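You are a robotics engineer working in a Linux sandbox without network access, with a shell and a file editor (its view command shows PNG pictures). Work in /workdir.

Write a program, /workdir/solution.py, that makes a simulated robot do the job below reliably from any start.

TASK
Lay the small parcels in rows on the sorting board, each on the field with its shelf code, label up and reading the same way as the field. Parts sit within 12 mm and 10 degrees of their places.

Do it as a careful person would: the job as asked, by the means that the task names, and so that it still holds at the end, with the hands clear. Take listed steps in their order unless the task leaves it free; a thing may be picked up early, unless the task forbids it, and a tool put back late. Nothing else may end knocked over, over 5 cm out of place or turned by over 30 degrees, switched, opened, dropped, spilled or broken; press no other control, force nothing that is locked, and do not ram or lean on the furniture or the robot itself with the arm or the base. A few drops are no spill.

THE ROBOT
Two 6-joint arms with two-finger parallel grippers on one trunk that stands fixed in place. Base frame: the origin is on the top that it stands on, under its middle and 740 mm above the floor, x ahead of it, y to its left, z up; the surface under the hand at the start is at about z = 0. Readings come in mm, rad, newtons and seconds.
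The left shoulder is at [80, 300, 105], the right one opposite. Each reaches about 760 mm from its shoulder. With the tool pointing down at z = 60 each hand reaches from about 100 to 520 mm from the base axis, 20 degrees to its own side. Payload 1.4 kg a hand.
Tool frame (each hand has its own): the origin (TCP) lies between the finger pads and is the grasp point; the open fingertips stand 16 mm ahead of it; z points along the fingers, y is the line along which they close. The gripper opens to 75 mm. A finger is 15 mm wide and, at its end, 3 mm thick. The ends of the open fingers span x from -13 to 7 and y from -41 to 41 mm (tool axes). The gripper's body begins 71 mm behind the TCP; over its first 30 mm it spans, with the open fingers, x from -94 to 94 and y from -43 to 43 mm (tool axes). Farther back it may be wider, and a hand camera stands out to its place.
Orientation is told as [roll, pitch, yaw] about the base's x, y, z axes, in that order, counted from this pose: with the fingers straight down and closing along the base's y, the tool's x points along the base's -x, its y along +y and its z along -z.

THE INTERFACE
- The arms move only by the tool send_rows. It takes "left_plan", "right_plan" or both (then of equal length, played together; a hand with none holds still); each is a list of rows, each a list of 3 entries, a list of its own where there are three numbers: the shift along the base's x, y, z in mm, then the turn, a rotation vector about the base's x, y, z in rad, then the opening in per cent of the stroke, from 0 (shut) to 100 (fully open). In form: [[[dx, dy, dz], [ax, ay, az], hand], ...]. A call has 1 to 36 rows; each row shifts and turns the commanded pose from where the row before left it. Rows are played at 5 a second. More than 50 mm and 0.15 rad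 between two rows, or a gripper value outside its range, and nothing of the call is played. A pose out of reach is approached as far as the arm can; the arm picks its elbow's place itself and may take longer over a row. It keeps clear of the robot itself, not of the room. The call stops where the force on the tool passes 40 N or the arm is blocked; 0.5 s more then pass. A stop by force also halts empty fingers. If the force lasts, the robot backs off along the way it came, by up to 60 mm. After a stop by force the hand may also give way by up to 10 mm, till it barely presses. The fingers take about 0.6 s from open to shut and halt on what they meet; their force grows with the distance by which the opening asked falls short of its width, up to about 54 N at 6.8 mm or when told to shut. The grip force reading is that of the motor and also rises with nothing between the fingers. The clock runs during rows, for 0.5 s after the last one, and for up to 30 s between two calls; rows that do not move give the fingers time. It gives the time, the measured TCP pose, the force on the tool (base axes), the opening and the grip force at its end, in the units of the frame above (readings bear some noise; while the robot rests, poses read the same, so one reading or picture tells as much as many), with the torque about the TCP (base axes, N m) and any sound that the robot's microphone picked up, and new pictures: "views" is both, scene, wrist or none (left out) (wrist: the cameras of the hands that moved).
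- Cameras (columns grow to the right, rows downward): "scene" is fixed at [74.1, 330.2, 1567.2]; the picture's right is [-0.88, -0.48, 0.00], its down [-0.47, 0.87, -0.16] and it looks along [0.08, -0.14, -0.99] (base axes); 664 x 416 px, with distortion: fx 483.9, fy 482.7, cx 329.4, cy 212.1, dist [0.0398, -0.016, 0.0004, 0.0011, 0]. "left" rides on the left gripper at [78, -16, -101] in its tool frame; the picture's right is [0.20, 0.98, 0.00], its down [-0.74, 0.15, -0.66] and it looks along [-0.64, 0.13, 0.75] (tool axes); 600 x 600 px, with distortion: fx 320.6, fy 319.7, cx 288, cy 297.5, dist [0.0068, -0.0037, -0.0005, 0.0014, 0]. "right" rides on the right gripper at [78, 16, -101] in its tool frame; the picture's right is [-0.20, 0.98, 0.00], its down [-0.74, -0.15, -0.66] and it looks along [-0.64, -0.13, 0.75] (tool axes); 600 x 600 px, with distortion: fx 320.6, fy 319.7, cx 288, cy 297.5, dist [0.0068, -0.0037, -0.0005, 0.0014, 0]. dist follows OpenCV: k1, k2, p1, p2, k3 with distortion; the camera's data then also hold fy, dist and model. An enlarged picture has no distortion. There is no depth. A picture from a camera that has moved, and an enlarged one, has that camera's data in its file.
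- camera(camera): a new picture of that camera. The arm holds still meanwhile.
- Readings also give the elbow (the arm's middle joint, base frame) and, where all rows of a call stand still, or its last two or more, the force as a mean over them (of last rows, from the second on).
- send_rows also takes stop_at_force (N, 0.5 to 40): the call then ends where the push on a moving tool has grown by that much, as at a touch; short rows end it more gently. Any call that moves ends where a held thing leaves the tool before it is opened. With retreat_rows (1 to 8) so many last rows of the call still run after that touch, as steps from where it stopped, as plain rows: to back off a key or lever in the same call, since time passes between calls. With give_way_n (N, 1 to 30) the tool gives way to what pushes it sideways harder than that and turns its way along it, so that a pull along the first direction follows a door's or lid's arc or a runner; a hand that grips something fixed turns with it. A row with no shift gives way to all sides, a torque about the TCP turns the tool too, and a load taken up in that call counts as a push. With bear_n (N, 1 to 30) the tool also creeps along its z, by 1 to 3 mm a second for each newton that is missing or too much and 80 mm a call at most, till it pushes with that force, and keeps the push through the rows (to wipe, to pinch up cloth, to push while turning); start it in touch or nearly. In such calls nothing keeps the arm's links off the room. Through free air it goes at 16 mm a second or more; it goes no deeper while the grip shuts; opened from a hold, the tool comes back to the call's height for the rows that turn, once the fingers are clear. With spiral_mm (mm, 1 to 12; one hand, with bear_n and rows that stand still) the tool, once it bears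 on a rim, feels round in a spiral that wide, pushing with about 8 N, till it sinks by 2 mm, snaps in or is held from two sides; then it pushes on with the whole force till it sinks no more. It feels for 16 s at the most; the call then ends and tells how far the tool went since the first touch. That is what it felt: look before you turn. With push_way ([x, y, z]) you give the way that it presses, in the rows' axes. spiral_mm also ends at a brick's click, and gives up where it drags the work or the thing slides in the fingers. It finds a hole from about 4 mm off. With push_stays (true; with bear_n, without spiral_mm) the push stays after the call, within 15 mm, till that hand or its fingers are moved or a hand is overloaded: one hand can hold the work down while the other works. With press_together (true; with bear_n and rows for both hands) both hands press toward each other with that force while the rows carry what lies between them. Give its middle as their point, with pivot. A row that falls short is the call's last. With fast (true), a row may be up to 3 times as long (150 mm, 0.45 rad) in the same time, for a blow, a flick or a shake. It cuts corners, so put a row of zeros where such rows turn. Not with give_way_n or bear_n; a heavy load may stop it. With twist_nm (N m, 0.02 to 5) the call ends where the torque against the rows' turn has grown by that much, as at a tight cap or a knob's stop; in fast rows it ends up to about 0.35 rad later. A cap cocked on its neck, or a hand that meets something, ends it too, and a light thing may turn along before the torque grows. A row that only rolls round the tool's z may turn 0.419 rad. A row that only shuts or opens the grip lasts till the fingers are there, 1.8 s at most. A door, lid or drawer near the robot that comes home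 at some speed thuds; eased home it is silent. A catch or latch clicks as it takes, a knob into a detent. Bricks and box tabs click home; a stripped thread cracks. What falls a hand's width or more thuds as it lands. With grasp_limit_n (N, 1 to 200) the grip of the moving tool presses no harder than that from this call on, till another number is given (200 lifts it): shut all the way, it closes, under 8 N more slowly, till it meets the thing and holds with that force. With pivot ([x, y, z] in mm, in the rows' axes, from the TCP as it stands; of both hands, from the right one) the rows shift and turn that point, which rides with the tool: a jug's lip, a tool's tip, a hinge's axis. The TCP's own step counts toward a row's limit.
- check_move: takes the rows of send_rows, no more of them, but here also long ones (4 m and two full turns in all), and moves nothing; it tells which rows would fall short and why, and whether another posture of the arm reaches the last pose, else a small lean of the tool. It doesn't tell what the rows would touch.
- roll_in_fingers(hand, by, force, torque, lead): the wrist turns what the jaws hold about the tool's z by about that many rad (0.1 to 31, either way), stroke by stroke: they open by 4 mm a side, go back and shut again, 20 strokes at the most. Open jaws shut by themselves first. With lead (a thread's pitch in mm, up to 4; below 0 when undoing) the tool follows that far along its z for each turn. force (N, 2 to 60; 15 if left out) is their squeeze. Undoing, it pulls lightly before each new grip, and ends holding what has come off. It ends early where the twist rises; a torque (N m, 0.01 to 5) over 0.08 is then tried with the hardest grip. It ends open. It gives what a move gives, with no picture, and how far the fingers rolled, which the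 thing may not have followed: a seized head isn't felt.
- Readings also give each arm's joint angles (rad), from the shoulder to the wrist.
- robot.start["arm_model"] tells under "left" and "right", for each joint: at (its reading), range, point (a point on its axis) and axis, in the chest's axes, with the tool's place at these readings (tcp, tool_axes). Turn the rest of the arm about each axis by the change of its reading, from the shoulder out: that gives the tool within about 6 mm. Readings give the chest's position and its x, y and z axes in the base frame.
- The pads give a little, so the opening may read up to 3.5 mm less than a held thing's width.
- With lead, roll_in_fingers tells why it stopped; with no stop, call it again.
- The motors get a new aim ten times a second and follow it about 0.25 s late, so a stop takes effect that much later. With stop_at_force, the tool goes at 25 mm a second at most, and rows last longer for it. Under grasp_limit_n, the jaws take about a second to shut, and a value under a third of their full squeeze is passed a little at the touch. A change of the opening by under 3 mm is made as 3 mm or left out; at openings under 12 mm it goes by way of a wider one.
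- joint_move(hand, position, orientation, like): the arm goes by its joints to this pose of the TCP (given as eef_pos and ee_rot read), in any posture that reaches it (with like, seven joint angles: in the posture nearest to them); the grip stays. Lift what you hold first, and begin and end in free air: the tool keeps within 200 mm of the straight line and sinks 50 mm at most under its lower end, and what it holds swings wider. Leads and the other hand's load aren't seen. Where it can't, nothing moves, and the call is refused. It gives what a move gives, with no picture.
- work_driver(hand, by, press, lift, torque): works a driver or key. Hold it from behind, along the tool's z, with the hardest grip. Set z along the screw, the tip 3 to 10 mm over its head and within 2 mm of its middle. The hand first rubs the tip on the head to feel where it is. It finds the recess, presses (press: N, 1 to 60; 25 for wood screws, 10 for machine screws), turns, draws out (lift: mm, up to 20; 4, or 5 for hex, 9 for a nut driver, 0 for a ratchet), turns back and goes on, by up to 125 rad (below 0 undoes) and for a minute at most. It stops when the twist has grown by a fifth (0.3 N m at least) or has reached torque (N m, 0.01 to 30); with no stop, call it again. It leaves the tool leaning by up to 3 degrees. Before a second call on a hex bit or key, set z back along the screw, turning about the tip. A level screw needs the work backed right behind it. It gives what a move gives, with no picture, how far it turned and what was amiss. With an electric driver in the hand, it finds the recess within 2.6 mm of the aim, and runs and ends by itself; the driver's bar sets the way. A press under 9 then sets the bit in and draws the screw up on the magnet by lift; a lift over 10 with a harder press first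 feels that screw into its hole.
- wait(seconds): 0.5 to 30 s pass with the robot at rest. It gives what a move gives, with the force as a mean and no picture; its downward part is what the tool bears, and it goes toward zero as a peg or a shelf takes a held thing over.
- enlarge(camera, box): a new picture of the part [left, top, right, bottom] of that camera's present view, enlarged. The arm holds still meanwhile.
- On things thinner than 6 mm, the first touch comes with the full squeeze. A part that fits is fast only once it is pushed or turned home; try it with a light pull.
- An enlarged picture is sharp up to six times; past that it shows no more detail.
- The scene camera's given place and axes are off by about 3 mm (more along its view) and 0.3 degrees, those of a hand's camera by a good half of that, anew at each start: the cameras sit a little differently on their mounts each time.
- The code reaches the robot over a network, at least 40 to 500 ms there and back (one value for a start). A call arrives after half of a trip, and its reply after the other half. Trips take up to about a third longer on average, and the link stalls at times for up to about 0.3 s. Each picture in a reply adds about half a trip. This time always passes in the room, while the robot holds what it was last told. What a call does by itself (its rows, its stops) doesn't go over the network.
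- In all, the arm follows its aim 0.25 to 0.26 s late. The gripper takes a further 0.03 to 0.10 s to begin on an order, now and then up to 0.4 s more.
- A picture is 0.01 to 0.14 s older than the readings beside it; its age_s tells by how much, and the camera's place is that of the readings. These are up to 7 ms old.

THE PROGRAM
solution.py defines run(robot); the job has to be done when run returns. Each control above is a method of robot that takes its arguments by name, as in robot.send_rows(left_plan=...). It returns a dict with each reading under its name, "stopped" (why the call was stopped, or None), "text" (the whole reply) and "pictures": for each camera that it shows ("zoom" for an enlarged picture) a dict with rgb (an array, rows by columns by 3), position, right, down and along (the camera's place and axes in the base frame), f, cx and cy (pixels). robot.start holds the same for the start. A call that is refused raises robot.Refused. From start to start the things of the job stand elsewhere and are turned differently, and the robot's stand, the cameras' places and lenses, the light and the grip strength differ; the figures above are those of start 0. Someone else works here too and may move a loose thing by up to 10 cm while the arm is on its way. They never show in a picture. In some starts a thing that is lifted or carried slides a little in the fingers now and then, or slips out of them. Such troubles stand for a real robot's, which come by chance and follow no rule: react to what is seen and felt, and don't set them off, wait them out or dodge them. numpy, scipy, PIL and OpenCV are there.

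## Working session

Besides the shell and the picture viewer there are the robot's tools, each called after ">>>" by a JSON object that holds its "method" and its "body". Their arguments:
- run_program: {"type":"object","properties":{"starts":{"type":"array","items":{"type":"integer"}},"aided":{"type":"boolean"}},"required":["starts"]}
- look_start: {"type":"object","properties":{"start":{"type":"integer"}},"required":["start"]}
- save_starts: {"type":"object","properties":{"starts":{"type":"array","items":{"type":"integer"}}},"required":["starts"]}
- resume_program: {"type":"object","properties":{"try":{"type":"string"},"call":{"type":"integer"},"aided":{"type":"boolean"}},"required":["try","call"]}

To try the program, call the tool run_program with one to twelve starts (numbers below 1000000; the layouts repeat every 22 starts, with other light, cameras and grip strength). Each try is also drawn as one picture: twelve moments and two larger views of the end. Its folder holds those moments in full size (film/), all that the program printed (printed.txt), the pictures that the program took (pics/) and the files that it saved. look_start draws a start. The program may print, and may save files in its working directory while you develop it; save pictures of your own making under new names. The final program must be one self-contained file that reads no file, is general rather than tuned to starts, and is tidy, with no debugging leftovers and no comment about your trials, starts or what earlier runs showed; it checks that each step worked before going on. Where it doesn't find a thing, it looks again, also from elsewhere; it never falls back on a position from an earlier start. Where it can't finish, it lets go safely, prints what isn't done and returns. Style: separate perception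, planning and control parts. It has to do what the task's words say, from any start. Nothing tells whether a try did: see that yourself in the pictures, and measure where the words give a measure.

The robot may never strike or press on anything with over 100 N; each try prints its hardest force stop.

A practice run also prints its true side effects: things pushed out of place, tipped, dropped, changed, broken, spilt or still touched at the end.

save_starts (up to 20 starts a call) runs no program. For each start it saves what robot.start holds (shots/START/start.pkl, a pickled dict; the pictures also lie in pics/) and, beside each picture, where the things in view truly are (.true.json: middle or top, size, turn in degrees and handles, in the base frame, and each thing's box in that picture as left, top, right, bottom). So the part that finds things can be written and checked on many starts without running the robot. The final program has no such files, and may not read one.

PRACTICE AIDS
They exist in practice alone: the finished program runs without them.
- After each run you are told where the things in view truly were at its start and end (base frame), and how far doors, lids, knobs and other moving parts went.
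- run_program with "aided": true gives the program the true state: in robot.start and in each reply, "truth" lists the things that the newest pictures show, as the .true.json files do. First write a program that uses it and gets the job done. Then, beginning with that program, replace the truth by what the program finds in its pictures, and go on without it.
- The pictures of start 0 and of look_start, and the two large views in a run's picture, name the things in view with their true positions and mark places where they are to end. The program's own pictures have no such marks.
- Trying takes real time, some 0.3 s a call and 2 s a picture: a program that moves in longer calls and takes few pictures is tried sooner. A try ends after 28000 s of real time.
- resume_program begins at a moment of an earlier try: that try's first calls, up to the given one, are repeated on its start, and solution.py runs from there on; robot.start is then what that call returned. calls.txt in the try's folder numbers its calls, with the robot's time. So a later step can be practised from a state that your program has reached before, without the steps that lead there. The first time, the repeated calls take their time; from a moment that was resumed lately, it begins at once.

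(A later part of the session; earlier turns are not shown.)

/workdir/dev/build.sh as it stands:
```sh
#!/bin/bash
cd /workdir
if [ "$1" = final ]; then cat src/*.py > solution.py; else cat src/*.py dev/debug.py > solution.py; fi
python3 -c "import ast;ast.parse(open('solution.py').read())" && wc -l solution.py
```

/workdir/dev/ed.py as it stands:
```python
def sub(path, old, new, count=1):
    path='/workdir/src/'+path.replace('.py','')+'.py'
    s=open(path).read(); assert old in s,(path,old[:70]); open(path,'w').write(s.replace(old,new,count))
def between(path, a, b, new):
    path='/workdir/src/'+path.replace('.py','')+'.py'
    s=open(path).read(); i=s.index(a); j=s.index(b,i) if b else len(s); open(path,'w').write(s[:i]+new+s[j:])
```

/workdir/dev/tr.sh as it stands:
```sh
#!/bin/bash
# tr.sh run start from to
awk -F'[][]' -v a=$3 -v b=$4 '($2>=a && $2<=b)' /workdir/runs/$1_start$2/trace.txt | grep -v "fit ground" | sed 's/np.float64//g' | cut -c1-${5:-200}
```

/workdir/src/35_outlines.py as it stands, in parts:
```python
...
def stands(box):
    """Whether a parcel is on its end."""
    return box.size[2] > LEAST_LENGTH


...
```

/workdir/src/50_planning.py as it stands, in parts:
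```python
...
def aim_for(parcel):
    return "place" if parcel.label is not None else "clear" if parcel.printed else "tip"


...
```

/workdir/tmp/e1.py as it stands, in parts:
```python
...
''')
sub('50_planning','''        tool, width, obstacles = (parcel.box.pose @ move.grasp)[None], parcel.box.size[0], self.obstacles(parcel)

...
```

```bash
cd /workdir && for s in 0 2 5 10; do echo "== $s"; grep -E "UPENDED|SETBACK|SWEEP|INSPECT|examine None|MOVE None|     None|held.* tip " runs/023_start$s/trace.txt | cut -c1-170; done
```

```text
== 0
[12]     None (265.1,383.9,50.5 y100.8 t0.0) [ 48.9 108.1  50.5]   suspected true 11-2 [261.0, 386.0, 27.0] y0.0 t90
[12]     None (354.5,-152.4,50.9 y77.5 t0.0) [ 36.4 100.8  50.9]   suspected true 8-4 [352.0, -149.0, 27.0] y-180.0 t90
[29] UPENDED 11-1 (297.9,128.6,54.8 y134.8 t89.8)
[44] UPENDED 8-1 (345.1,269.2,61.2 y0.5 t90.0)
[57]     None (349.0,242.7,55.6 y89.0 t0.0) [53.8 71.1 50.6]   suspected true 8-1 [342.0, 247.0, 59.0] y0.0 t90
[57]     None (263.8,383.8,46.8 y100.3 t0.0) [ 48.8 109.7  46.8]   suspected true 11-2 [261.0, 386.0, 27.0] y0.0 t90
[57]     None (354.6,-152.5,51.6 y77.8 t0.0) [ 36.1 100.9  51.6]   suspected true 8-4 [352.0, -149.0, 27.0] y-180.0 t90
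[57]     None (311.7,139.8,55.5 y46.6 t0.0) [38.2 70.2 50.5]   suspected true 11-1 [307.0, 143.0, 54.0] y135.0 t90
[57] INSPECT None (349.0,242.7,55.6 y89.0 t0.0) sideways 
[60]   examine None -> ('(350.0,256.2,118.2 y23.9 t0.0)', [47.8, 54.1, 113.2], False) true 8-1 [342.0, 247.0, 59.0] y0.0 t90
[60] MOVE None clear left clear from (350.0,256.2,118.2 y-156.1 t0.0) to (240.0,-140.0,113.2 y180.0 t0.0) grasp (0.0,0.0,-13.0 y90.0 t20.0) cost 6.6 real 139
[62]   examine None -> ('(343.1,248.4,118.5 y-178.8 t0.0)', [49.5, 53.1, 113.5], False) true 8-1 [342.0, 247.0, 59.0] y0.0 t90
[73]   examine None -> ('(238.7,-138.0,113.4 y180.0 t0.0)', [51.6, 52.3, 113.4], False) true 8-1 [236.0, -142.0, 54.0] y0.0 t90
[73] INSPECT None (263.8,383.8,46.8 y100.3 t0.0) sideways 
[75]   examine None -> ('(263.8,386.6,48.0 y102.0 t0.0)', [50.8, 110.8, 48.0], False) true 11-2 [261.0, 386.0, 27.0] y0.0 t90
[75] MOVE None tip left tip from (263.8,386.6,48.0 y-78.0 t0.0) to (375.1,249.9,50.9 y-45.0 t62.7) grasp (0.0,0.0,-13.0 y0.0 t0.0) cost 6.2 real 180
[77]   examine None -> ('(265.9,384.3,48.0 y-78.8 t0.0)', [50.4, 111.6, 48.0], False) true 11-2 [261.0, 386.0, 27.0] y0.0 t90
[80]   held (0.2,0.0,-15.8 y-90.0 t0.3) [ 45.1 111.6  48. ] tip to (375.1,249.9,50.7 y-45.0 t62.4)
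[87] INSPECT None (380.5,243.8,50.1 y-45.1 t0.0) top 
[89]   examine None -> ('(371.7,248.9,50.1 y144.2 t0.0)', [54.4, 109.0, 45.1], [(43, '11-2'), (35, '11-1')]) true 11-2 [369.0, 252.0, 28.0] y144.0 t0
[89] INSPECT None (354.6,-152.5,51.6 y77.8 t0.0) sideways 
[91]   examine None -> ('(354.2,-152.5,51.8 y78.2 t0.0)', [36.4, 101.6, 51.8], False) true 8-4 [352.0, -149.0, 27.0] y-180.0 t90
[91] MOVE None tip right tip from (354.2,-152.5,51.8 y78.2 t0.0) to (380.0,-10.0,46.6 y90.0 t60.2) grasp (0.0,0.0,-13.0 y0.0 t0.0) cost 5.7 real 228
[96]   examine None -> ('(356.4,-151.7,51.6 y78.3 t0.0)', [37.0, 101.4, 51.6], False) true 8-4 [352.0, -149.0, 27.0] y-180.0 t90
[100]   held (0.7,0.0,-14.1 y90.0 t0.3) [ 57.4 101.4  51.6] tip to (380.0,-9.7,46.7 y90.0 t60.2)
[108] INSPECT None (379.9,-1.3,62.4 y90.8 t0.0) top 
[110]   examine None -> ('(403.7,4.5,60.9 y86.6 t0.0)', [46.2, 96.2, 55.9], False) true 8-4 [400.0, 6.0, 32.0] y-87.0 t90
[110] MOVE None tip left tip from (403.7,4.5,60.9 y86.6 t0.0) to (336.0,0.0,52.8 y0.0 t60.2) grasp (0.0,0.0,-13.0 y-90.0 t10.0) cost 5.5 real 286
[114]   examine None -> ('(403.7,6.0,60.5 y89.3 t0.0)', [43.8, 96.8, 55.5], False) true 8-4 [400.0, 6.0, 32.0] y-87.0 t90
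[117]   held (-1.6,0.0,-13.8 y90.0 t10.1) [36.1 96.8 55.5] tip to (335.5,0.0,51.6 y0.0 t60.2)
[124] INSPECT None (346.6,0.1,41.1 y-0.0 t0.0) top 
[126]   examine None -> ('(336.9,-1.4,41.1 y-3.4 t0.0)', [55.6, 102.9, 36.1], [(45, '8-4'), (37, '11-4')]) true 8-4 [334.0, 1.0, 23.0] y-3.0 t0
[126] INSPECT None (311.7,139.8,55.5 y46.6 t0.0) sideways 
[128]   examine None -> ('(310.9,139.1,100.7 y40.2 t0.0)', [47.2, 48.3, 95.7], False) true 11-1 [307.0, 143.0, 54.0] y135.0 t90
[128] MOVE None tip left tip from (310.9,139.1,100.7 y-139.8 t0.0) to (240.0,23.4,73.1 y-90.0 t60.2) grasp (0.0,0.0,-13.0 y0.0 t0.0) cost 4.8 real 352
[130]   examine None -> ('(311.1,138.2,100.6 y-141.6 t0.0)', [43.9, 49.7, 95.6], False) true 11-1 [307.0, 143.0, 54.0] y135.0 t90
[133]   held (-0.7,0.0,-14.6 y-90.0 t0.2) [32.9 49.7 95.6] tip to (240.0,24.2,71.6 y-90.0 t60.2)
[140] INSPECT None (238.4,-2.2,37.9 y-0.1 t0.0) top 
[142]   examine None -> ('(235.6,-5.1,38.1 y-179.3 t0.0)', [48.0, 99.4, 33.1], [(28, '11-1'), (25, '11-4')]) true 11-1 [232.0, -3.0, 22.0] y-179.0 t0
[144] SETBACK a parcel isn't where it was expected
[156]     None (243.9,-155.0,50.4 y2.5 t0.0) [58.9 70.9 50.4]   suspected true 8-1 [236.0, -142.0, 54.0] y0.0 t90
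[156] INSPECT None (243.9,-155.0,50.4 y2.5 t0.0) sideways 
[159]   examine None -> ('(239.8,-143.6,108.8 y179.5 t0.0)', [51.7, 51.7, 108.8], False) true 8-1 [236.0, -142.0, 54.0] y0.0 t90
[159] MOVE None tip right tip from (239.8,-143.6,108.8 y-0.5 t0.0) to (317.9,105.0,81.5 y0.0 t60.2) grasp (0.0,0.0,-13.0 y0.0 t0.0) cost 5.8 real 437
[163]   examine None -> ('(240.1,-144.3,108.9 y-1.4 t0.0)', [53.0, 52.5, 108.9], False) true 8-1 [236.0, -142.0, 54.0] y0.0 t90
[166]   held (-0.2,0.0,-11.5 y-90.0 t0.1) [ 52.3  52.5 108.9] tip to (318.2,105.0,82.2 y0.0 t60.2)
[173] INSPECT None (345.4,105.3,57.3 y90.1 t0.0) top 
[175]   examine None -> ('(343.1,104.7,57.8 y92.4 t0.0)', [53.6, 110.2, 52.8], False) true 8-1 [340.0, 108.0, 31.0] y3.0 t90
[175] INSPECT None (343.1,104.7,57.8 y92.4 t0.0) sideways 
[177]   examine None -> ('(343.4,103.4,58.3 y91.1 t0.0)', [54.4, 110.0, 53.3], False) true 8-1 [340.0, 108.0, 31.0] y3.0 t90
[177] MOVE None tip left tip from (343.4,103.4,58.3 y91.1 t0.0) to (339.8,-169.8,49.3 y-45.0 t61.6) grasp (0.0,0.0,-13.0 y-90.0 t10.0) cost 7.4 real 485
[180]   examine None -> ('(340.9,105.9,58.5 y93.1 t0.0)', [53.5, 111.4, 53.5], False) true 8-1 [340.0, 108.0, 31.0] y3.0 t90
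[183]   held (2.1,0.0,-14.2 y90.0 t10.5) [ 50.2 111.4  53.5] tip to (340.0,-170.0,49.3 y-45.0 t61.0)
[190] INSPECT None (345.7,-175.4,50.2 y-45.1 t0.0) top 
[195]   examine None -> ('(335.2,-170.5,48.8 y139.3 t0.0)', [52.0, 112.1, 48.8], [(30, '8-1'), (28, '8-4')]) true 8-1 [332.0, -168.0, 25.0] y139.0 t0
== 2
[14]     None (214.0,96.4,51.1 y110.3 t0.0) [ 46.4 108.3  51.1]   suspected true 11-2 [216.0, 93.0, 27.0] y83.0 t90
[14]     None (428.4,-456.0,49.5 y57.0 t0.0) [ 35.9 101.4  49.5]   suspected true 8-4 [429.0, -457.0, 27.0] y-76.0 t90
[37] UPENDED 11-5 (286.1,-59.7,53.8 y135.0 t89.9)
[52] UPENDED 8-1 (345.7,304.0,56.4 y-179.3 t89.9)
[65]     None (214.1,96.2,48.8 y110.0 t0.0) [ 48.7 108.7  48.8]   suspected true 11-2 [216.0, 93.0, 27.0] y83.0 t90
[65]     None (346.8,297.0,49.4 y2.4 t0.0) [55.6 87.  49.4]   suspected true 8-1 [348.0, 279.0, 54.0] y-179.0 t90
[65]     None (273.4,-68.0,55.5 y38.0 t0.0) [41.2 68.7 50.5]   suspected true 11-5 [277.0, -74.0, 53.0] y136.0 t90
[65]     None (428.1,-456.2,50.9 y57.7 t0.0) [ 35.8 100.3  50.9]   suspected true 8-4 [429.0, -457.0, 27.0] y-76.0 t90
[65] INSPECT None (214.1,96.2,48.8 y110.0 t0.0) sideways 
[67]   examine None -> ('(215.6,92.1,50.2 y111.5 t0.0)', [51.1, 109.0, 50.2], False) true 11-2 [216.0, 93.0, 27.0] y83.0 t90
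[67] MOVE None tip left tip from (215.6,92.1,50.2 y-68.5 t0.0) to (380.0,-63.1,51.3 y-90.0 t61.6) grasp (0.0,0.0,-13.0 y0.0 t0.0) cost 5.5 real 156
[69]   examine None -> ('(215.6,94.3,50.2 y-68.3 t0.0)', [50.7, 109.0, 50.2], False) true 11-2 [216.0, 93.0, 27.0] y83.0 t90
[72]   held (-0.8,0.0,-14.5 y-90.0 t0.1) [ 45.1 109.   50.2] tip to (380.0,-63.2,51.3 y-90.0 t61.4)
[79] INSPECT None (380.5,-71.1,50.1 y-90.0 t0.0) top 
[81]   examine None -> ('(381.5,-61.5,50.1 y95.3 t0.0)', [54.2, 108.7, 45.1], [(43, '11-2'), (35, '11-1')]) true 11-2 [382.0, -62.0, 28.0] y95.0 t0
[81] INSPECT None (346.8,297.0,49.4 y2.4 t0.0) sideways 
[84]   examine None -> ('(348.7,278.8,111.9 y90.5 t0.0)', [51.0, 51.8, 111.9], False) true 8-1 [348.0, 279.0, 54.0] y-179.0 t90
[84] MOVE None tip left tip from (348.7,278.8,111.9 y90.5 t0.0) to (281.6,105.0,77.8 y0.0 t60.2) grasp (0.0,0.0,-13.0 y0.0 t0.0) cost 5.7 real 207
[86]   examine None -> ('(346.2,278.2,111.8 y90.6 t0.0)', [50.8, 50.9, 111.8], False) true 8-1 [348.0, 279.0, 54.0] y-179.0 t90
[89]   held (1.1,0.0,-15.1 y90.0 t0.0) [ 50.1  50.9 111.8] tip to (281.6,105.0,77.7 y0.0 t60.2)
[92] SETBACK the left arm didn't get through (stopped in row 7 (left hand): the held thing left the tool; the commanded pose is now the measured one)
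[107]     None (272.6,-67.7,55.3 y39.4 t0.0) [40.3 68.3 50.3]   suspected true 11-5 [277.0, -74.0, 53.0] y136.0 t90
[107]     None (428.4,-456.1,50.0 y56.8 t0.0) [ 36.2 101.7  50. ]   suspected true 8-4 [429.0, -457.0, 27.0] y-76.0 t90
[107] INSPECT None (272.6,-67.7,55.3 y39.4 t0.0) sideways 
[110]   examine None -> ('(280.8,-65.2,104.4 y-124.2 t0.0)', [48.5, 51.1, 99.4], False) true 11-5 [277.0, -74.0, 53.0] y136.0 t90
[110] MOVE None tip right tip from (280.8,-65.2,104.4 y55.8 t0.0) to (240.0,-59.5,75.5 y90.0 t60.2) grasp (0.0,0.0,-13.0 y0.0 t0.0) cost 5.4 real 279
[114]   examine None -> ('(277.2,-69.3,104.4 y65.7 t0.0)', [46.6, 52.0, 99.4], False) true 11-5 [277.0, -74.0, 53.0] y136.0 t90
[117]   held (0.7,0.0,-14.5 y90.0 t0.2) [31.2 52.  99.4] tip to (240.0,-59.9,74.6 y90.0 t60.2)
[124] INSPECT None (239.4,-31.4,36.2 y180.0 t0.0) top 
[126]   examine None -> ('(244.2,-27.9,36.3 y174.3 t0.0)', [52.0, 97.6, 31.3], [(31, '11-5'), (26, '11-6')]) true 11-5 [244.0, -29.0, 21.0] y174.0 t0
[128] INSPECT None (428.4,-456.1,50.0 y56.8 t0.0) sideways 
[130]   examine None -> ('(430.8,-455.3,50.3 y62.8 t0.0)', [37.1, 101.5, 50.3], False) true 8-4 [429.0, -457.0, 27.0] y-76.0 t90
[130] MOVE None tip right tip from (430.8,-455.3,50.3 y62.8 t0.0) to (310.0,-184.3,46.1 y90.0 t60.2) grasp (0.0,0.0,-13.0 y-90.0 t10.0) cost 5.8 real 342
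[132]   examine None -> ('(429.1,-456.2,50.7 y57.8 t0.0)', [37.1, 102.1, 50.7], False) true 8-4 [429.0, -457.0, 27.0] y-76.0 t90
[135]   held (-1.1,0.0,-17.8 y90.0 t0.5) [ 36.1 102.1  50.7] tip to (310.0,-184.4,46.3 y90.0 t60.2)
[142] INSPECT None (310.4,-173.9,41.1 y90.1 t0.0) top 
[144]   examine None -> ('(310.6,-184.4,41.1 y88.5 t0.0)', [55.3, 102.0, 36.1], [(46, '8-4'), (37, '11-4')]) true 8-4 [311.0, -185.0, 23.0] y89.0 t0
== 5
[13]     None (245.7,488.5,49.2 y75.8 t0.0) [ 48.2 108.7  49.2]   suspected true 11-2 [250.0, 485.0, 27.0] y-146.0 t90
[13]     None (425.5,-59.3,50.2 y106.8 t0.0) [ 36.6 101.2  50.2]   suspected true 8-4 [428.0, -61.0, 27.0] y-122.0 t90
[34] UPENDED 11-4 (292.9,122.7,47.3 y-135.2 t89.8)
[52] UPENDED 8-3 (381.1,235.5,48.8 y0.3 t89.8)
[65]     None (274.2,138.0,55.0 y44.0 t0.0) [56.5 64.2 50. ]   suspected true 11-4 [281.0, 136.0, 48.0] y-136.0 t90
[65]     None (245.7,488.7,49.0 y75.3 t0.0) [ 48.1 109.   49. ]   suspected true 11-2 [250.0, 485.0, 27.0] y-146.0 t90
[65]     None (384.0,209.0,55.2 y-1.2 t0.0) [55.2 68.5 50.2]   suspected true 8-3 [388.0, 204.0, 49.0] y-1.0 t90
[65]     None (425.5,-59.5,49.5 y106.9 t0.0) [ 36.9 101.5  49.5]   suspected true 8-4 [428.0, -61.0, 27.0] y-122.0 t90
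[65] INSPECT None (274.2,138.0,55.0 y44.0 t0.0) sideways 
[67]   examine None -> ('(272.4,132.7,102.0 y-135.9 t0.0)', [48.7, 49.2, 97.0], False) true 11-4 [281.0, 136.0, 48.0] y-136.0 t90
[67] MOVE None tip left tip from (272.4,132.7,102.0 y44.1 t0.0) to (258.4,-53.4,69.4 y-45.0 t60.2) grasp (0.0,0.0,-13.0 y0.0 t0.0) cost 5.0 real 159
[69]   examine None -> ('(273.3,141.0,102.6 y46.3 t0.0)', [49.9, 50.7, 97.6], False) true 11-4 [281.0, 136.0, 48.0] y-136.0 t90
[72]   held (-0.6,0.0,-15.9 y90.0 t0.3) [50.  50.7 97.6] tip to (258.4,-53.4,70.2 y-45.0 t60.2)
[79] INSPECT None (276.0,-70.8,50.0 y45.1 t0.0) top 
[81]   examine None -> ('(291.4,-90.8,49.7 y42.9 t0.0)', [50.0, 94.9, 49.7], False) true 11-4 [292.0, -92.0, 25.0] y-48.0 t90
[81] INSPECT None (291.4,-90.8,49.7 y42.9 t0.0) sideways 
[83]   examine None -> ('(289.8,-88.6,50.3 y41.5 t0.0)', [51.4, 90.9, 50.3], False) true 11-4 [292.0, -92.0, 25.0] y-48.0 t90
[83] MOVE None tip left tip from (289.8,-88.6,50.3 y-138.5 t0.0) to (275.0,-28.1,46.5 y-90.0 t61.7) grasp (0.0,0.0,-13.0 y90.0 t10.0) cost 4.9 real 210
[85]   examine None -> ('(287.2,-87.6,50.4 y-137.0 t0.0)', [51.3, 92.1, 50.4], False) true 11-4 [292.0, -92.0, 25.0] y-48.0 t90
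[89]   held (-1.5,0.0,-13.2 y-90.0 t10.4) [48.  92.1 50.4] tip to (275.0,-28.1,46.5 y-90.0 t61.6)
[96] INSPECT None (276.3,-35.9,48.0 y-90.1 t0.0) top 
[98]   examine None -> ('(283.0,-38.6,47.2 y-87.6 t0.0)', [50.0, 84.7, 47.2], [(36, '11-4'), (32, '11-1')]) true 11-4 [286.0, -41.0, 24.0] y-88.0 t0
[100] INSPECT None (245.7,488.7,49.0 y75.3 t0.0) sideways 
[103]   examine None -> ('(246.1,490.1,50.1 y75.6 t0.0)', [50.0, 110.8, 50.1], False) true 11-2 [250.0, 485.0, 27.0] y-146.0 t90
[103] MOVE None tip left tip from (246.1,490.1,50.1 y-104.4 t0.0) to (275.0,76.6,51.1 y-90.0 t61.0) grasp (0.0,0.0,-13.0 y90.0 t20.0) cost 6.2 real 269
[105]   examine None -> ('(246.9,487.0,50.1 y-104.4 t0.0)', [49.5, 111.7, 50.1], False) true 11-2 [250.0, 485.0, 27.0] y-146.0 t90
[108]   held (-5.2,0.0,-13.9 y-90.0 t19.9) [ 45.2 111.7  50.1] tip to (275.0,76.5,51.1 y-90.0 t60.7)
[115] INSPECT None (273.0,69.4,50.2 y-89.9 t0.0) top 
[117]   examine None -> ('(272.0,82.9,50.2 y94.0 t0.0)', [54.4, 109.0, 45.2], [(43, '11-2'), (35, '11-1')]) true 11-2 [275.0, 80.0, 28.0] y94.0 t0
[117] INSPECT None (384.0,209.0,55.2 y-1.2 t0.0) sideways 
[119]   examine None -> ('(376.1,205.6,105.8 y-179.2 t0.0)', [50.0, 52.3, 100.8], False) true 8-3 [388.0, 204.0, 49.0] y-1.0 t90
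[119] MOVE None tip left tip from (376.1,205.6,105.8 y-179.2 t0.0) to (380.0,129.6,76.8 y-90.0 t60.2) grasp (0.0,0.0,-13.0 y0.0 t0.0) cost 5.5 real 322
[121]   examine None -> ('(379.5,211.1,105.8 y-177.8 t0.0)', [49.7, 52.8, 100.8], False) true 8-3 [388.0, 204.0, 49.0] y-1.0 t90
[121] MOVE None clear left clear from (379.5,211.1,105.8 y-177.8 t0.0) to (170.0,-35.0,100.8 y90.0 t0.0) grasp (0.0,0.0,-13.0 y0.0 t0.0) cost 5.5 real 329
[123]   examine None -> ('(380.2,210.9,105.9 y-175.3 t0.0)', [49.4, 53.0, 100.9], False) true 8-3 [388.0, 204.0, 49.0] y-1.0 t90
[133]   examine None -> ('(169.8,-33.5,100.6 y88.9 t0.0)', [45.7, 51.5, 100.6], False) true 8-3 [169.0, -36.0, 44.0] y-92.0 t90
[133] INSPECT None (425.5,-59.5,49.5 y106.9 t0.0) sideways 
[135]   examine None -> ('(427.4,-61.0,50.2 y106.2 t0.0)', [38.0, 102.7, 50.2], False) true 8-4 [428.0, -61.0, 27.0] y-122.0 t90
[135] MOVE None tip right tip from (427.4,-61.0,50.2 y106.2 t0.0) to (380.0,166.0,46.5 y90.0 t60.2) grasp (0.0,0.0,-13.0 y-90.0 t10.0) cost 6.5 real 372
[138]   examine None -> ('(428.8,-57.9,50.1 y106.1 t0.0)', [38.0, 103.7, 50.1], False) true 8-4 [428.0, -61.0, 27.0] y-122.0 t90
[141]   held (-2.6,0.0,-11.0 y90.0 t10.2) [ 36.1 103.7  50.1] tip to (380.0,166.0,46.4 y90.0 t60.2)
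[148] INSPECT None (380.2,176.4,41.1 y90.1 t0.0) top 
[153]   examine None -> ('(376.6,169.3,41.1 y92.2 t0.0)', [55.4, 102.7, 36.1], [(47, '8-4'), (37, '11-4')]) true 8-4 [380.0, 166.0, 23.0] y92.0 t0
[153] MOVE None tip left tip from (169.8,-33.5,100.6 y88.9 t0.0) to (361.9,333.1,74.9 y-45.0 t60.2) grasp (0.0,0.0,-13.0 y0.0 t0.0) cost 6.7 real 432
[156]   examine None -> ('(169.5,-33.6,100.5 y89.1 t0.0)', [45.7, 50.5, 100.5], False) true 8-3 [169.0, -36.0, 44.0] y-92.0 t90
[159]   held (1.1,0.0,-16.0 y-90.0 t0.1) [ 46.   50.5 100.5] tip to (361.9,333.1,74.8 y-45.0 t60.2)
[167] INSPECT None (380.0,314.3,51.0 y45.1 t0.0) top 
[169]   examine None -> ('(386.7,312.5,51.2 y46.7 t0.0)', [54.1, 97.7, 46.2], False) true 8-3 [393.0, 308.0, 28.0] y137.0 t90
[169] INSPECT None (386.7,312.5,51.2 y46.7 t0.0) sideways 
[171]   examine None -> ('(387.7,309.2,52.5 y47.8 t0.0)', [56.1, 98.0, 47.5], False) true 8-3 [393.0, 308.0, 28.0] y137.0 t90
[171] MOVE None tip left tip from (387.7,309.2,52.5 y-132.2 t0.0) to (339.3,320.7,52.7 y-45.0 t65.8) grasp (0.0,0.0,-13.0 y0.0 t0.0) cost 6.6 real 490
[173]   examine None -> ('(386.0,313.4,52.0 y-133.5 t0.0)', [56.0, 95.4, 47.0], False) true 8-3 [393.0, 308.0, 28.0] y137.0 t90
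[176]   held (0.3,0.0,-13.5 y-90.0 t0.1) [54.2 95.4 47. ] tip to (339.3,320.7,52.6 y-45.0 t66.0)
[183] INSPECT None (345.1,316.1,59.2 y-44.9 t0.0) top 
[185]   examine None -> ('(339.6,322.5,58.9 y-49.3 t0.0)', [46.3, 87.4, 53.9], [(28, '8-3'), (24, '11-3')]) true 8-3 [344.0, 320.0, 32.0] y-50.0 t0
[252] SETBACK the fingers can't get down beside a parcel
[331] SETBACK a parcel has moved from under the hand
== 10
[14]     None (141.3,103.4,50.2 y84.9 t0.0) [ 47.8 109.8  50.2]   suspected true 11-2 [156.0, 103.0, 27.0] y0.0 t90
[14]     None (362.1,-440.7,50.5 y104.9 t0.0) [37.3 98.2 50.5]   suspected true 8-4 [376.0, -438.0, 27.0] y-86.0 t90
[41] UPENDED 8-3 (249.8,-104.7,48.9 y89.9 t89.9)
[60] UPENDED 8-6 (334.9,-265.2,51.6 y-136.2 t88.7)
[73]     None (268.7,-103.5,56.4 y90.8 t0.0) [53.3 68.  51.4]   suspected true 8-3 [287.0, -103.0, 49.0] y89.0 t90
[73]     None (143.4,103.7,53.3 y87.0 t0.0) [ 46.9 109.9  53.3]   suspected true 11-2 [156.0, 103.0, 27.0] y0.0 t90
[73]     None (347.2,-278.2,54.5 y133.5 t0.0) [45.4 71.1 49.5]   suspected true 8-6 [364.0, -275.0, 51.0] y-135.0 t90
[73]     None (362.3,-440.3,51.3 y105.4 t0.0) [37.6 98.3 51.3]   suspected true 8-4 [376.0, -438.0, 27.0] y-86.0 t90
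[73] INSPECT None (268.7,-103.5,56.4 y90.8 t0.0) sideways 
[76]   examine None -> ('(274.2,-114.9,105.5 y112.0 t0.0)', [47.1, 52.0, 100.5], False) true 8-3 [287.0, -103.0, 49.0] y89.0 t90
[76] MOVE None tip right tip from (274.2,-114.9,105.5 y112.0 t0.0) to (327.2,-52.8,75.5 y45.0 t60.2) grasp (0.0,0.0,-13.0 y0.0 t0.0) cost 5.2 real 198
[78]   examine None -> ('(269.9,-106.2,105.7 y90.5 t0.0)', [47.1, 54.3, 100.7], False) true 8-3 [287.0, -103.0, 49.0] y89.0 t90
[81]   held (0.8,0.0,-14.2 y90.0 t0.2) [ 46.1  54.3 100.7] tip to (327.1,-52.9,75.6 y45.0 t60.2)
[88] INSPECT None (346.1,-34.8,51.1 y135.1 t0.0) top 
[90]   examine None -> ('(355.2,-32.0,51.1 y133.6 t0.0)', [58.2, 96.6, 46.1], False) true 8-3 [368.0, -30.0, 28.0] y-133.0 t90
[90] INSPECT None (355.2,-32.0,51.1 y133.6 t0.0) sideways 
[92]   examine None -> ('(351.8,-28.7,52.7 y138.6 t0.0)', [61.9, 94.5, 47.7], False) true 8-3 [368.0, -30.0, 28.0] y-133.0 t90
[92] MOVE None tip right tip from (351.8,-28.7,52.7 y138.6 t0.0) to (275.0,-9.1,54.8 y90.0 t68.4) grasp (0.0,0.0,-13.0 y0.0 t0.0) cost 4.6 real 249
[94]   examine None -> ('(351.0,-33.5,53.0 y138.3 t0.0)', [63.6, 94.0, 48.0], False) true 8-3 [368.0, -30.0, 28.0] y-133.0 t90
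[97]   held (-1.5,0.0,-15.3 y90.0 t0.2) [54.2 94.  48. ] tip to (275.0,-9.4,55.5 y90.0 t69.0)
[104] INSPECT None (275.5,1.6,59.2 y89.9 t0.0) top 
[106]   examine None -> ('(283.7,-16.6,56.3 y-97.0 t0.0)', [46.1, 87.5, 51.3], [(31, '8-3'), (26, '11-3')]) true 8-3 [294.0, -15.0, 32.0] y-97.0 t0
[108] INSPECT None (143.4,103.7,53.3 y87.0 t0.0) sideways 
[110]   examine None -> ('(143.8,104.0,53.4 y86.2 t0.0)', [47.0, 110.0, 53.4], False) true 11-2 [156.0, 103.0, 27.0] y0.0 t90
[110] MOVE None tip right tip from (143.8,104.0,53.4 y-93.8 t0.0) to (302.1,-140.0,52.0 y0.0 t60.2) grasp (0.0,0.0,-13.0 y0.0 t0.0) cost 5.6 real 305
[112]   examine None -> ('(142.9,102.5,53.5 y-93.4 t0.0)', [47.8, 109.3, 53.5], False) true 11-2 [156.0, 103.0, 27.0] y0.0 t90
[115]   held (0.4,0.0,-15.2 y-90.0 t0.0) [ 45.2 109.3  53.5] tip to (302.2,-140.0,52.3 y0.0 t60.2)
[122] INSPECT None (310.8,-140.8,50.2 y0.0 t0.0) top 
[124]   examine None -> ('(298.5,-138.3,50.2 y177.8 t0.0)', [54.3, 109.1, 45.2], [(43, '11-2'), (35, '11-1')]) true 11-2 [311.0, -137.0, 28.0] y178.0 t0
[124] INSPECT None (347.2,-278.2,54.5 y133.5 t0.0) sideways 
[126]   examine None -> ('(344.0,-269.1,106.3 y134.8 t0.0)', [48.2, 52.9, 101.3], False) true 8-6 [364.0, -275.0, 51.0] y-135.0 t90
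[126] MOVE None tip right tip from (344.0,-269.1,106.3 y134.8 t0.0) to (380.0,-60.2,76.3 y90.0 t60.2) grasp (0.0,0.0,-13.0 y0.0 t0.0) cost 5.2 real 356
[128]   examine None -> ('(345.1,-275.8,106.2 y137.5 t0.0)', [49.0, 51.1, 101.2], False) true 8-6 [364.0, -275.0, 51.0] y-135.0 t90
[131]   held (-0.2,0.0,-14.2 y90.0 t0.1) [ 40.1  51.1 101.2] tip to (380.0,-60.0,76.6 y90.0 t60.2)
[138] INSPECT None (379.9,-33.0,45.1 y179.8 t0.0) top 
[140]   examine None -> ('(380.1,-14.9,43.3 y177.2 t0.0)', [52.1, 92.6, 38.3], [(42, '8-6'), (34, '8-4')]) true 8-6 [392.0, -13.0, 25.0] y177.0 t0
[142] INSPECT None (362.3,-440.3,51.3 y105.4 t0.0) sideways 
[144]   examine None -> ('(362.6,-440.1,51.2 y105.1 t0.0)', [37.5, 99.4, 51.2], False) true 8-4 [376.0, -438.0, 27.0] y-86.0 t90
[144] MOVE None tip right tip from (362.6,-440.1,51.2 y105.1 t0.0) to (345.0,-289.5,46.7 y90.0 t60.2) grasp (0.0,0.0,-13.0 y-90.0 t10.0) cost 6.8 real 406
[146]   examine None -> ('(363.3,-438.8,51.2 y105.7 t0.0)', [37.3, 99.1, 51.2], False) true 8-4 [376.0, -438.0, 27.0] y-86.0 t90
[149]   held (-2.6,0.0,-14.8 y90.0 t9.7) [35.9 99.1 51.2] tip to (345.0,-289.6,46.6 y90.0 t60.2)
[156] INSPECT None (345.8,-278.6,40.9 y90.0 t0.0) top 
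[158]   examine None -> ('(345.6,-285.0,40.9 y93.0 t0.0)', [55.2, 102.2, 35.9], [(45, '8-4'), (38, '11-4')]) true 8-4 [359.0, -283.0, 23.0] y93.0 t0
[237] INSPECT 11-5 (246.5,319.8,42.0 y20.8 t0.0) top 
[242] INSPECT 11-4 (242.7,-437.6,42.0 y-95.8 t0.0) top 
[245] INSPECT 11-6 (132.6,-498.5,42.0 y84.4 t0.0) top 
```

```bash
cd /workdir && dev/tr.sh 023 0 142 145 190; echo; dev/tr.sh 023 5 244 253 190; echo;  dev/tr.sh 023 5 326 332 190; echo; dev/tr.sh 023 10 236 250 190; dev/tr.sh 023 0 57 60 170
```

```text
[142]    located l (239.2,-1.7,176.5 y-42.6 t6.0) miss [ 1.  -0.4 -0.3] [0.  0.  0.1]
[142]   examine None -> ('(235.6,-5.1,38.1 y-179.3 t0.0)', [48.0, 99.4, 33.1], [(28, '11-1'), (25, '11-4')]) true 11-1 [232.0, -3.0, 22.0] y-179.0 t0
[143]    rows l 4 t=327.1 F [-0.1, 1.3, -1.7] w 74.9 0.1  
[143]    -> (239.2,-1.7,266.5 y-31.9 t24.0) err [ 0.1 -1.8 -3.2] [ 0.8 -0.1 -0.4]
[144]    located l (240.5,-1.1,262.7 y-31.6 t23.9) miss [ 1.2  2.3 -0.6] [-0.6  0.  -0.2]
[144]      fit label ag 0.97 area 0.50 [ 1.1 -0.2 -3.4] [-0.8  0.1 -0.2]
[144]   examine 11-1 -> None true 11-1 [232.0, -3.0, 22.0] y-179.0 t0
[144] SETBACK a parcel isn't where it was expected
[145]    rows l 36 t=335.5 F [-0.3, 1.0, 1.0] w 74.9 0.0  

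[244]    rows l 1 t=543.3 F [1.5, -0.4, 0.3] w 64.7 0.0  
[245]    rows l 6 t=545.1 F [-0.1, -0.2, -1.5] w 64.7 0.0  
[245]    -> (234.6,269.9,115.9 y-73.1 t0.1) err [-2.   0.9 -5.3] [0.1 0.4 0.3]
[246]    located l (232.9,271.5,109.9 y-64.6 t0.1) miss [ 0.3  0.7 -0.8] [-0.1 -0.3  0. ]
[246]      fit label ag 0.96 area 1.00 [-0.3  0.4 -0.4] [-0.1 -0.1  0.2]
[246]   examine 8-4 -> ('(233.6,268.8,40.8 y90.1 t0.0)', [54.2, 102.7, 35.8], [(46, '8-4'), (37, '11-4')]) true 8-4 [237.0, 266.0, 23.0] y90.0 t0
[246] MOVE 8-5 place left place from (182.9,752.9,42.0 y103.2 t0.0) to (232.2,338.9,47.0 y90.2 t0.0) grasp (0.0,-15.0,-13.0 y-90.0 t10.0) cost 7.7 real 671
[247]    rows l 19 t=551.1 F [0.1, 1.9, 1.4] w 74.6 0.0  
[247]    -> (197.5,756.3,121.9 y65.9 t15.6) err [ 1.6 -3.5  5. ] [-0.2 -0.1 -0.1]
[248]    located l (197.6,752.5,121.4 y57.2 t15.7) miss [-1.5 -0.3 -5.5] [-0.7 -0.7 -0. ]
[248]      fit label ag 0.97 area 1.00 [-0.8 -1.9  3.8] [ 0.2 -0.2  0.1]
[248]   examine 8-5 -> ('(181.8,750.8,46.4 y103.3 t0.0)', [46.9, 114.8, 46.4], [(39, '8-5'), (34, '8-6')]) true 8-5 [189.0, 748.0, 23.0] y103.0 t0
[249]    rows l 6 t=553.6 F [0.3, 0.7, 2.0] w 66.4 0.1  
[249]    -> (196.4,754.3,73.4 y31.2 t11.1) err [-0.8  1.9  4.4] [ 0.7 -0.1  0.1]
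[250]      fit label ag 0.96 area 1.00 [-0.9  0.3 -0.2] [-0.1 -0.3 -0.1]
[250]    sight (180.9,751.2,46.2 y103.3 t0.0) true 8-5 [189.0, 748.0, 23.0] y103.0 t0
[251]    rows l 10 t=556.4 F [0.3, 1.2, 0.9] w 66.4 0.1  
[251]    -> (195.5,754.6,33.2 y13.3 t10.0) err [ 0.4  2.  -3. ] [-0.3  0.2 -0.2]
[252]    rows l 2 t=557.4 F [0.3, 1.5, -0.7] w 66.4 0.1  
[252]    -> (195.5,754.6,33.2 y13.3 t10.0) err [-0.9 -1.7 -7.8] [-1.1  0.3 -0.2]
[252] SETBACK the fingers can't get down beside a parcel
[253]    rows l 7 t=559.4 F [-0.7, -1.5, -1.3] w 66.4 0.1  
[253]    -> (194.7,752.9,121.2 y61.3 t14.7) err [1.5 1.  0.2] [ 0.2 -0.2 -0.1]

[326]    rows l 2 t=693.2 F [-0.8, -0.1, -0.9] w 62.5 0.0  
[326]    -> (372.1,341.8,116.1 y-2.5 t0.8) err [ 0.5 -0.3  1.3] [ 0.  -0.1  0. ]
[327]    rows l 22 t=698.2 F [-0.4, -0.2, -1.8] w 75.0 0.1  
[328]    rows r 18 t=702.4 F [0.9, -1.4, 0.4] w 74.6 0.1  
[328]    -> (200.9,-300.3,117.9 y-28.2 t10.0) err [ 1.8 -1.6  2.2] [-0.4 -0.7 -0.2]
[329]    located r (203.2,-302.3,119.4 y-37.6 t9.1) miss [ 0.4 -0.4 -0.7] [ 0.6 -0.4 -0.1]
[329]      fit label ag 0.96 area 1.00 [-0.3 -1.6 -3. ] [-2.  -0.6 -0. ]
[329]   examine 8-6 -> ('(200.8,-302.0,38.5 y-118.2 t0.0)', [52.4, 92.6, 38.5], [(42, '8-6'), (36, '11-6')]) true 8-6 [202.0, -303.0, 20.0] y-119.0 t0
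[330]    rows r 5 t=705.6 F [1.4, -2.2, 0.7] w 74.6 0.1  
[330]    -> (200.8,-302.0,65.5 y-28.2 t10.0) err [-0.9  0.8 -0.3] [0.1 0.3 0.2]
[331]      fit label ag 0.08 area 1.00 [ 1.3  4.5 -2. ] [0.3 0.1 0.4]
[331]      fit label ag 0.12 area 1.00 [-2.4 -0.6  5.5] [-0.5 -1.5  2.2]
[331] SETBACK a parcel has moved from under the hand
[332]    rows r 4 t=707.3 F [-0.4, -0.6, -2.5] w 74.6 0.1  
[332]    -> (199.9,-301.2,118.0 y-27.6 t10.3) err [-1.6  0.1 -3.5] [ 0.1  0.3 -0. ]

[236]    rows r 5 t=529.9 F [0.0, -1.1, -1.8] w 62.7 0.1  
[236]    -> (223.1,-347.1,116.5 y-4.4 t10.0) err [-2.   0.1 -3.4] [ 0.1  0.6 -0.1]
[237]    located r (220.9,-346.7,112.9 y-3.7 t10.8) miss [-0.1  0.3 -0.2] [-0.2  0.2 -0.1]
[237]      fit label ag 0.95 area 1.00 [-0.3 -0.5 -0.7] [-1.   0.8 -0.1]
[237]   examine 8-1 -> ('(222.5,-348.8,55.4 y89.4 t0.0)', [52.1, 112.4, 50.4], [(31, '8-1'), (29, '8-4')]) true 8-1 [236.0, -348.0, 30.0] y90.0 t0
[237] INSPECT 11-5 (246.5,319.8,42.0 y20.8 t0.0) top 
[238]    rows r 2 t=533.4 F [1.3, 0.3, -1.3] w 62.7 0.0  
[238]    -> (220.9,-346.7,116.4 y-3.7 t10.8) err [ 0.8 -0.3 -0.3] [-0.  -0.1 -0. ]
[239]    rows r 22 t=538.6 F [-0.2, -1.4, -0.3] w 74.7 0.0  
[240]    rows l 36 t=546.5 F [4.5, 0.1, 3.3] w 74.7 0.1  
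[241]    rows l 5 t=548.2 F [3.3, -1.1, 0.4] w 74.7 0.1  
[241]    -> (246.5,319.8,115.0 y0.0 t0.0) err [-1.4  0.3  0.2] [-0.1 -0.3  0.4]
[242]    located l (246.3,319.7,115.5 y-151.2 t0.4) miss [ 1.1 -0.4  0.3] [-0.3  0.4  0.1]
[242]      fit label ag 0.96 area 1.00 [-3.   3.2 -9.4] [-0.1  1.  -0.1]
[242]   examine 11-5 -> ('(243.8,322.5,31.3 y20.7 t0.0)', [52.5, 97.6, 31.3], [(31, '11-5'), (27, '11-6')]) true 11-5 [254.0, 323.0, 16.0] y21.0 t0
[242] INSPECT 11-4 (242.7,-437.6,42.0 y-95.8 t0.0) top 
[243]    rows l 25 t=556.5 F [2.0, -1.7, -2.2] w 74.7 0.0  
[244]    rows r 15 t=560.1 F [0.3, -1.4, 1.0] w 74.7 0.1  
[244]    -> (242.7,-437.6,115.0 y0.0 t0.0) err [ 0.3 -2.5  0.9] [ 0.3 -0.3 -0.6]
[245]    located r (240.6,-440.5,118.5 y166.7 t1.1) miss [-2.3 -0.3  2.6] [0.8 0.1 0.2]
[245]      fit label ag 0.96 area 1.00 [0.4 2.6 8.1] [0.2 1.7 0.4]
[245]   examine 11-4 -> ('(242.6,-435.0,51.0 y-95.4 t0.0)', [49.5, 84.7, 51.0], [(36, '11-4'), (31, '11-1')]) true 11-4 [258.0, -434.0, 24.0] y-96.0 t0
[245] INSPECT 11-6 (132.6,-498.5,42.0 y84.4 t0.0) top 
[246]    rows r 6 t=564.8 F [1.5, -0.9, 0.7] w 74.7 0.0  
[246]    -> (132.6,-498.5,115.0 y0.0 t0.0) err [-0.6  1.5 -2.7] [0.2 0.1 0.4]
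[247]    located r (131.6,-496.7,111.5 y142.8 t0.5) miss [-0.4  0.3 -0.9] [ 0.3 -0.3  0.1]
[247]      fit label ag 0.85 area 1.00 [-0.5  0.9  2.8] [-0.5  0.5  0.1]
[247]   examine 11-6 -> ('(132.0,-497.6,45.1 y84.5 t0.0)', [47.0, 104.2, 45.1], [(34, '11-6'), (32, '11-1')]) true 11-6 [145.0, -496.0, 22.0] y84.0 t0
[247] MOVE 8-3 clear right clear from (285.0,-17.1,54.1 y-97.6 t0.0) to (240.0,105.0,49.1 y-90.0 t0.0) grasp (0.0,0.0,-13.0 y0.0 t0.0) cost 5.4 real 680
[248]    rows r 19 t=572.6 F [1.7, 2.5, 1.0] w 74.7 0.1  
[248]    -> (285.0,-17.1,114.0 y0.0 t0.0) err [ 1.3 -4.3  2.5] [-0.1 -0.2 -0.1]
[249]    located r (285.4,-22.4,116.9 y47.8 t0.7) miss [-0.9 -1.1  0.5] [ 0.3 -0.4  0.2]
[249]      fit label ag 0.95 area 1.00 [-2.2 -0.7  2.7] [ 1.1 -2.   0.5]
[249]   examine 8-3 -> ('(282.8,-17.7,56.8 y-97.1 t0.0)', [46.1, 87.5, 51.8], [(31, '8-3'), (26, '11-3')]) true 8-3 [294.0, -15.0, 32.0] y-97.0 t0
[250]    rows r 5 t=576.0 F [1.8, 1.5, 0.4] w 65.7 0.0  
[250]    -> (282.8,-17.7,83.8 y-7.1 t10.0) err [-0.7  2.9 -2. ] [-0.4  0.6  0.1]
[57] survey 12
[57]     8-5 (399.1,485.9,42.0 y-87.0 t0.0) [ 47.3 114.9  42. ] guess   true 8-5 [395.0, 488.0, 23.0] y-87.0 t0
[57]     11-3 (358.7,-363.4,42.0 y128.6 t0.0) [ 44.4 104.1  42. ] guess   true 11-3 [356.0, -363.0, 19.0] y129.0 t0
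[57]     8-3 (432.5,588.4,42.0 y99.7 t0.0) [44.9 87.7 42. ] guess   true 8-3 [426.0, 589.0, 27.0] y100.0 t0
[57]     8-2 (219.7,-369.7,42.0 y6.8 t0.0) [ 49.6 107.2  42. ] guess   true 8-2 [217.0, -368.0, 21.0] y7.0 t0
[57]     11-4 (121.8,-110.6,42.0 y-69.0 t0.0) [49.5 84.7 42. ] guess   true 11-4 [118.0, -107.0, 24.0] y-69.0 t0
[57]     11-5 (218.8,606.5,42.0 y-143.7 t0.0) [51.9 96.5 42. ] guess   true 11-5 [216.0, 611.0, 16.0] y-144.0 t0
[57]     8-6 (438.7,-232.0,42.0 y88.1 t0.0) [52.2 92.3 42. ] guess   true 8-6 [436.0, -230.0, 20.0] y88.0 t0
[57]     11-6 (205.3,-237.6,42.0 y-116.0 t0.0) [47.  95.9 42. ] guess   true 11-6 [202.0, -235.0, 22.0] y-116.0 t0
[57]     None (349.0,242.7,55.6 y89.0 t0.0) [53.8 71.1 50.6]   suspected true 8-1 [342.0, 247.0, 59.0] y0.0 t90
[57]     None (263.8,383.8,46.8 y100.3 t0.0) [ 48.8 109.7  46.8]   suspected true 11-2 [261.0, 386.0, 27.0] y0.0 t90
[57]     None (354.6,-152.5,51.6 y77.8 t0.0) [ 36.1 100.9  51.6]   suspected true 8-4 [352.0, -149.0, 27.0] y-180.0 t90
[57]     None (311.7,139.8,55.5 y46.6 t0.0) [38.2 70.2 50.5]   suspected true 11-1 [307.0, 143.0, 54.0] y135.0 t90
[57] INSPECT None (349.0,242.7,55.6 y89.0 t0.0) sideways 
[58]    rows l 36 t=101.5 F [-2.4, 0.3, -3.5] w 74.5 0.0  
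[59]    rows l 5 t=103.1 F [1.6, 0.3, 0.3] w 74.5 0.1  
[59]    -> (350.4,322.6,176.4 y99.9 t2.0) err [-0.2  1.2 -0.5] [-0.4 -0.2  0.7]
[60]    located l (351.1,325.0,176.9 y72.8 t2.1) miss [1.  1.1 0.9] [-0.1  0.1  0.2]
[60]      outline [ 1.7 -7.8  1.8] [ 0.   0.  -3.5] [56.9 70.7 52.4] support [0.8  0.99]
[60]      outline [-0.7 21.4 20.2] [  0.    0.  -21.1] [ 47.8  54.1 113.2] support [0.81 0.93]
[60]   print share 0.04988807163415414
[60]   examine None -> ('(350.0,256.2,118.2 y23.9 t0.0)', [47.8, 54.1, 113.2], False) true 8-1 [342.0, 247.0, 59.0] y0.0 t90
[60]   print share 0.0
[60] MOVE None clear left clear from (350.0,256.2,118.2 y-156.1 t0.0) to (240.0,-140.0,113.2 y180.0 t0.0) grasp (0.0,0.0,-13.0 y90.0 t20.0) cost 6.6 real 139
```

```bash
cd /workdir && python3 - <<'E'
import sys; sys.path.insert(0,'dev')
from ed import *
sub('50_planning','''"clear" if parcel.printed else "tip"''','''"clear" if parcel.printed and not stands(parcel.box) else "tip"''')
E
dev/build.sh
```

```text
2336 solution.py
```

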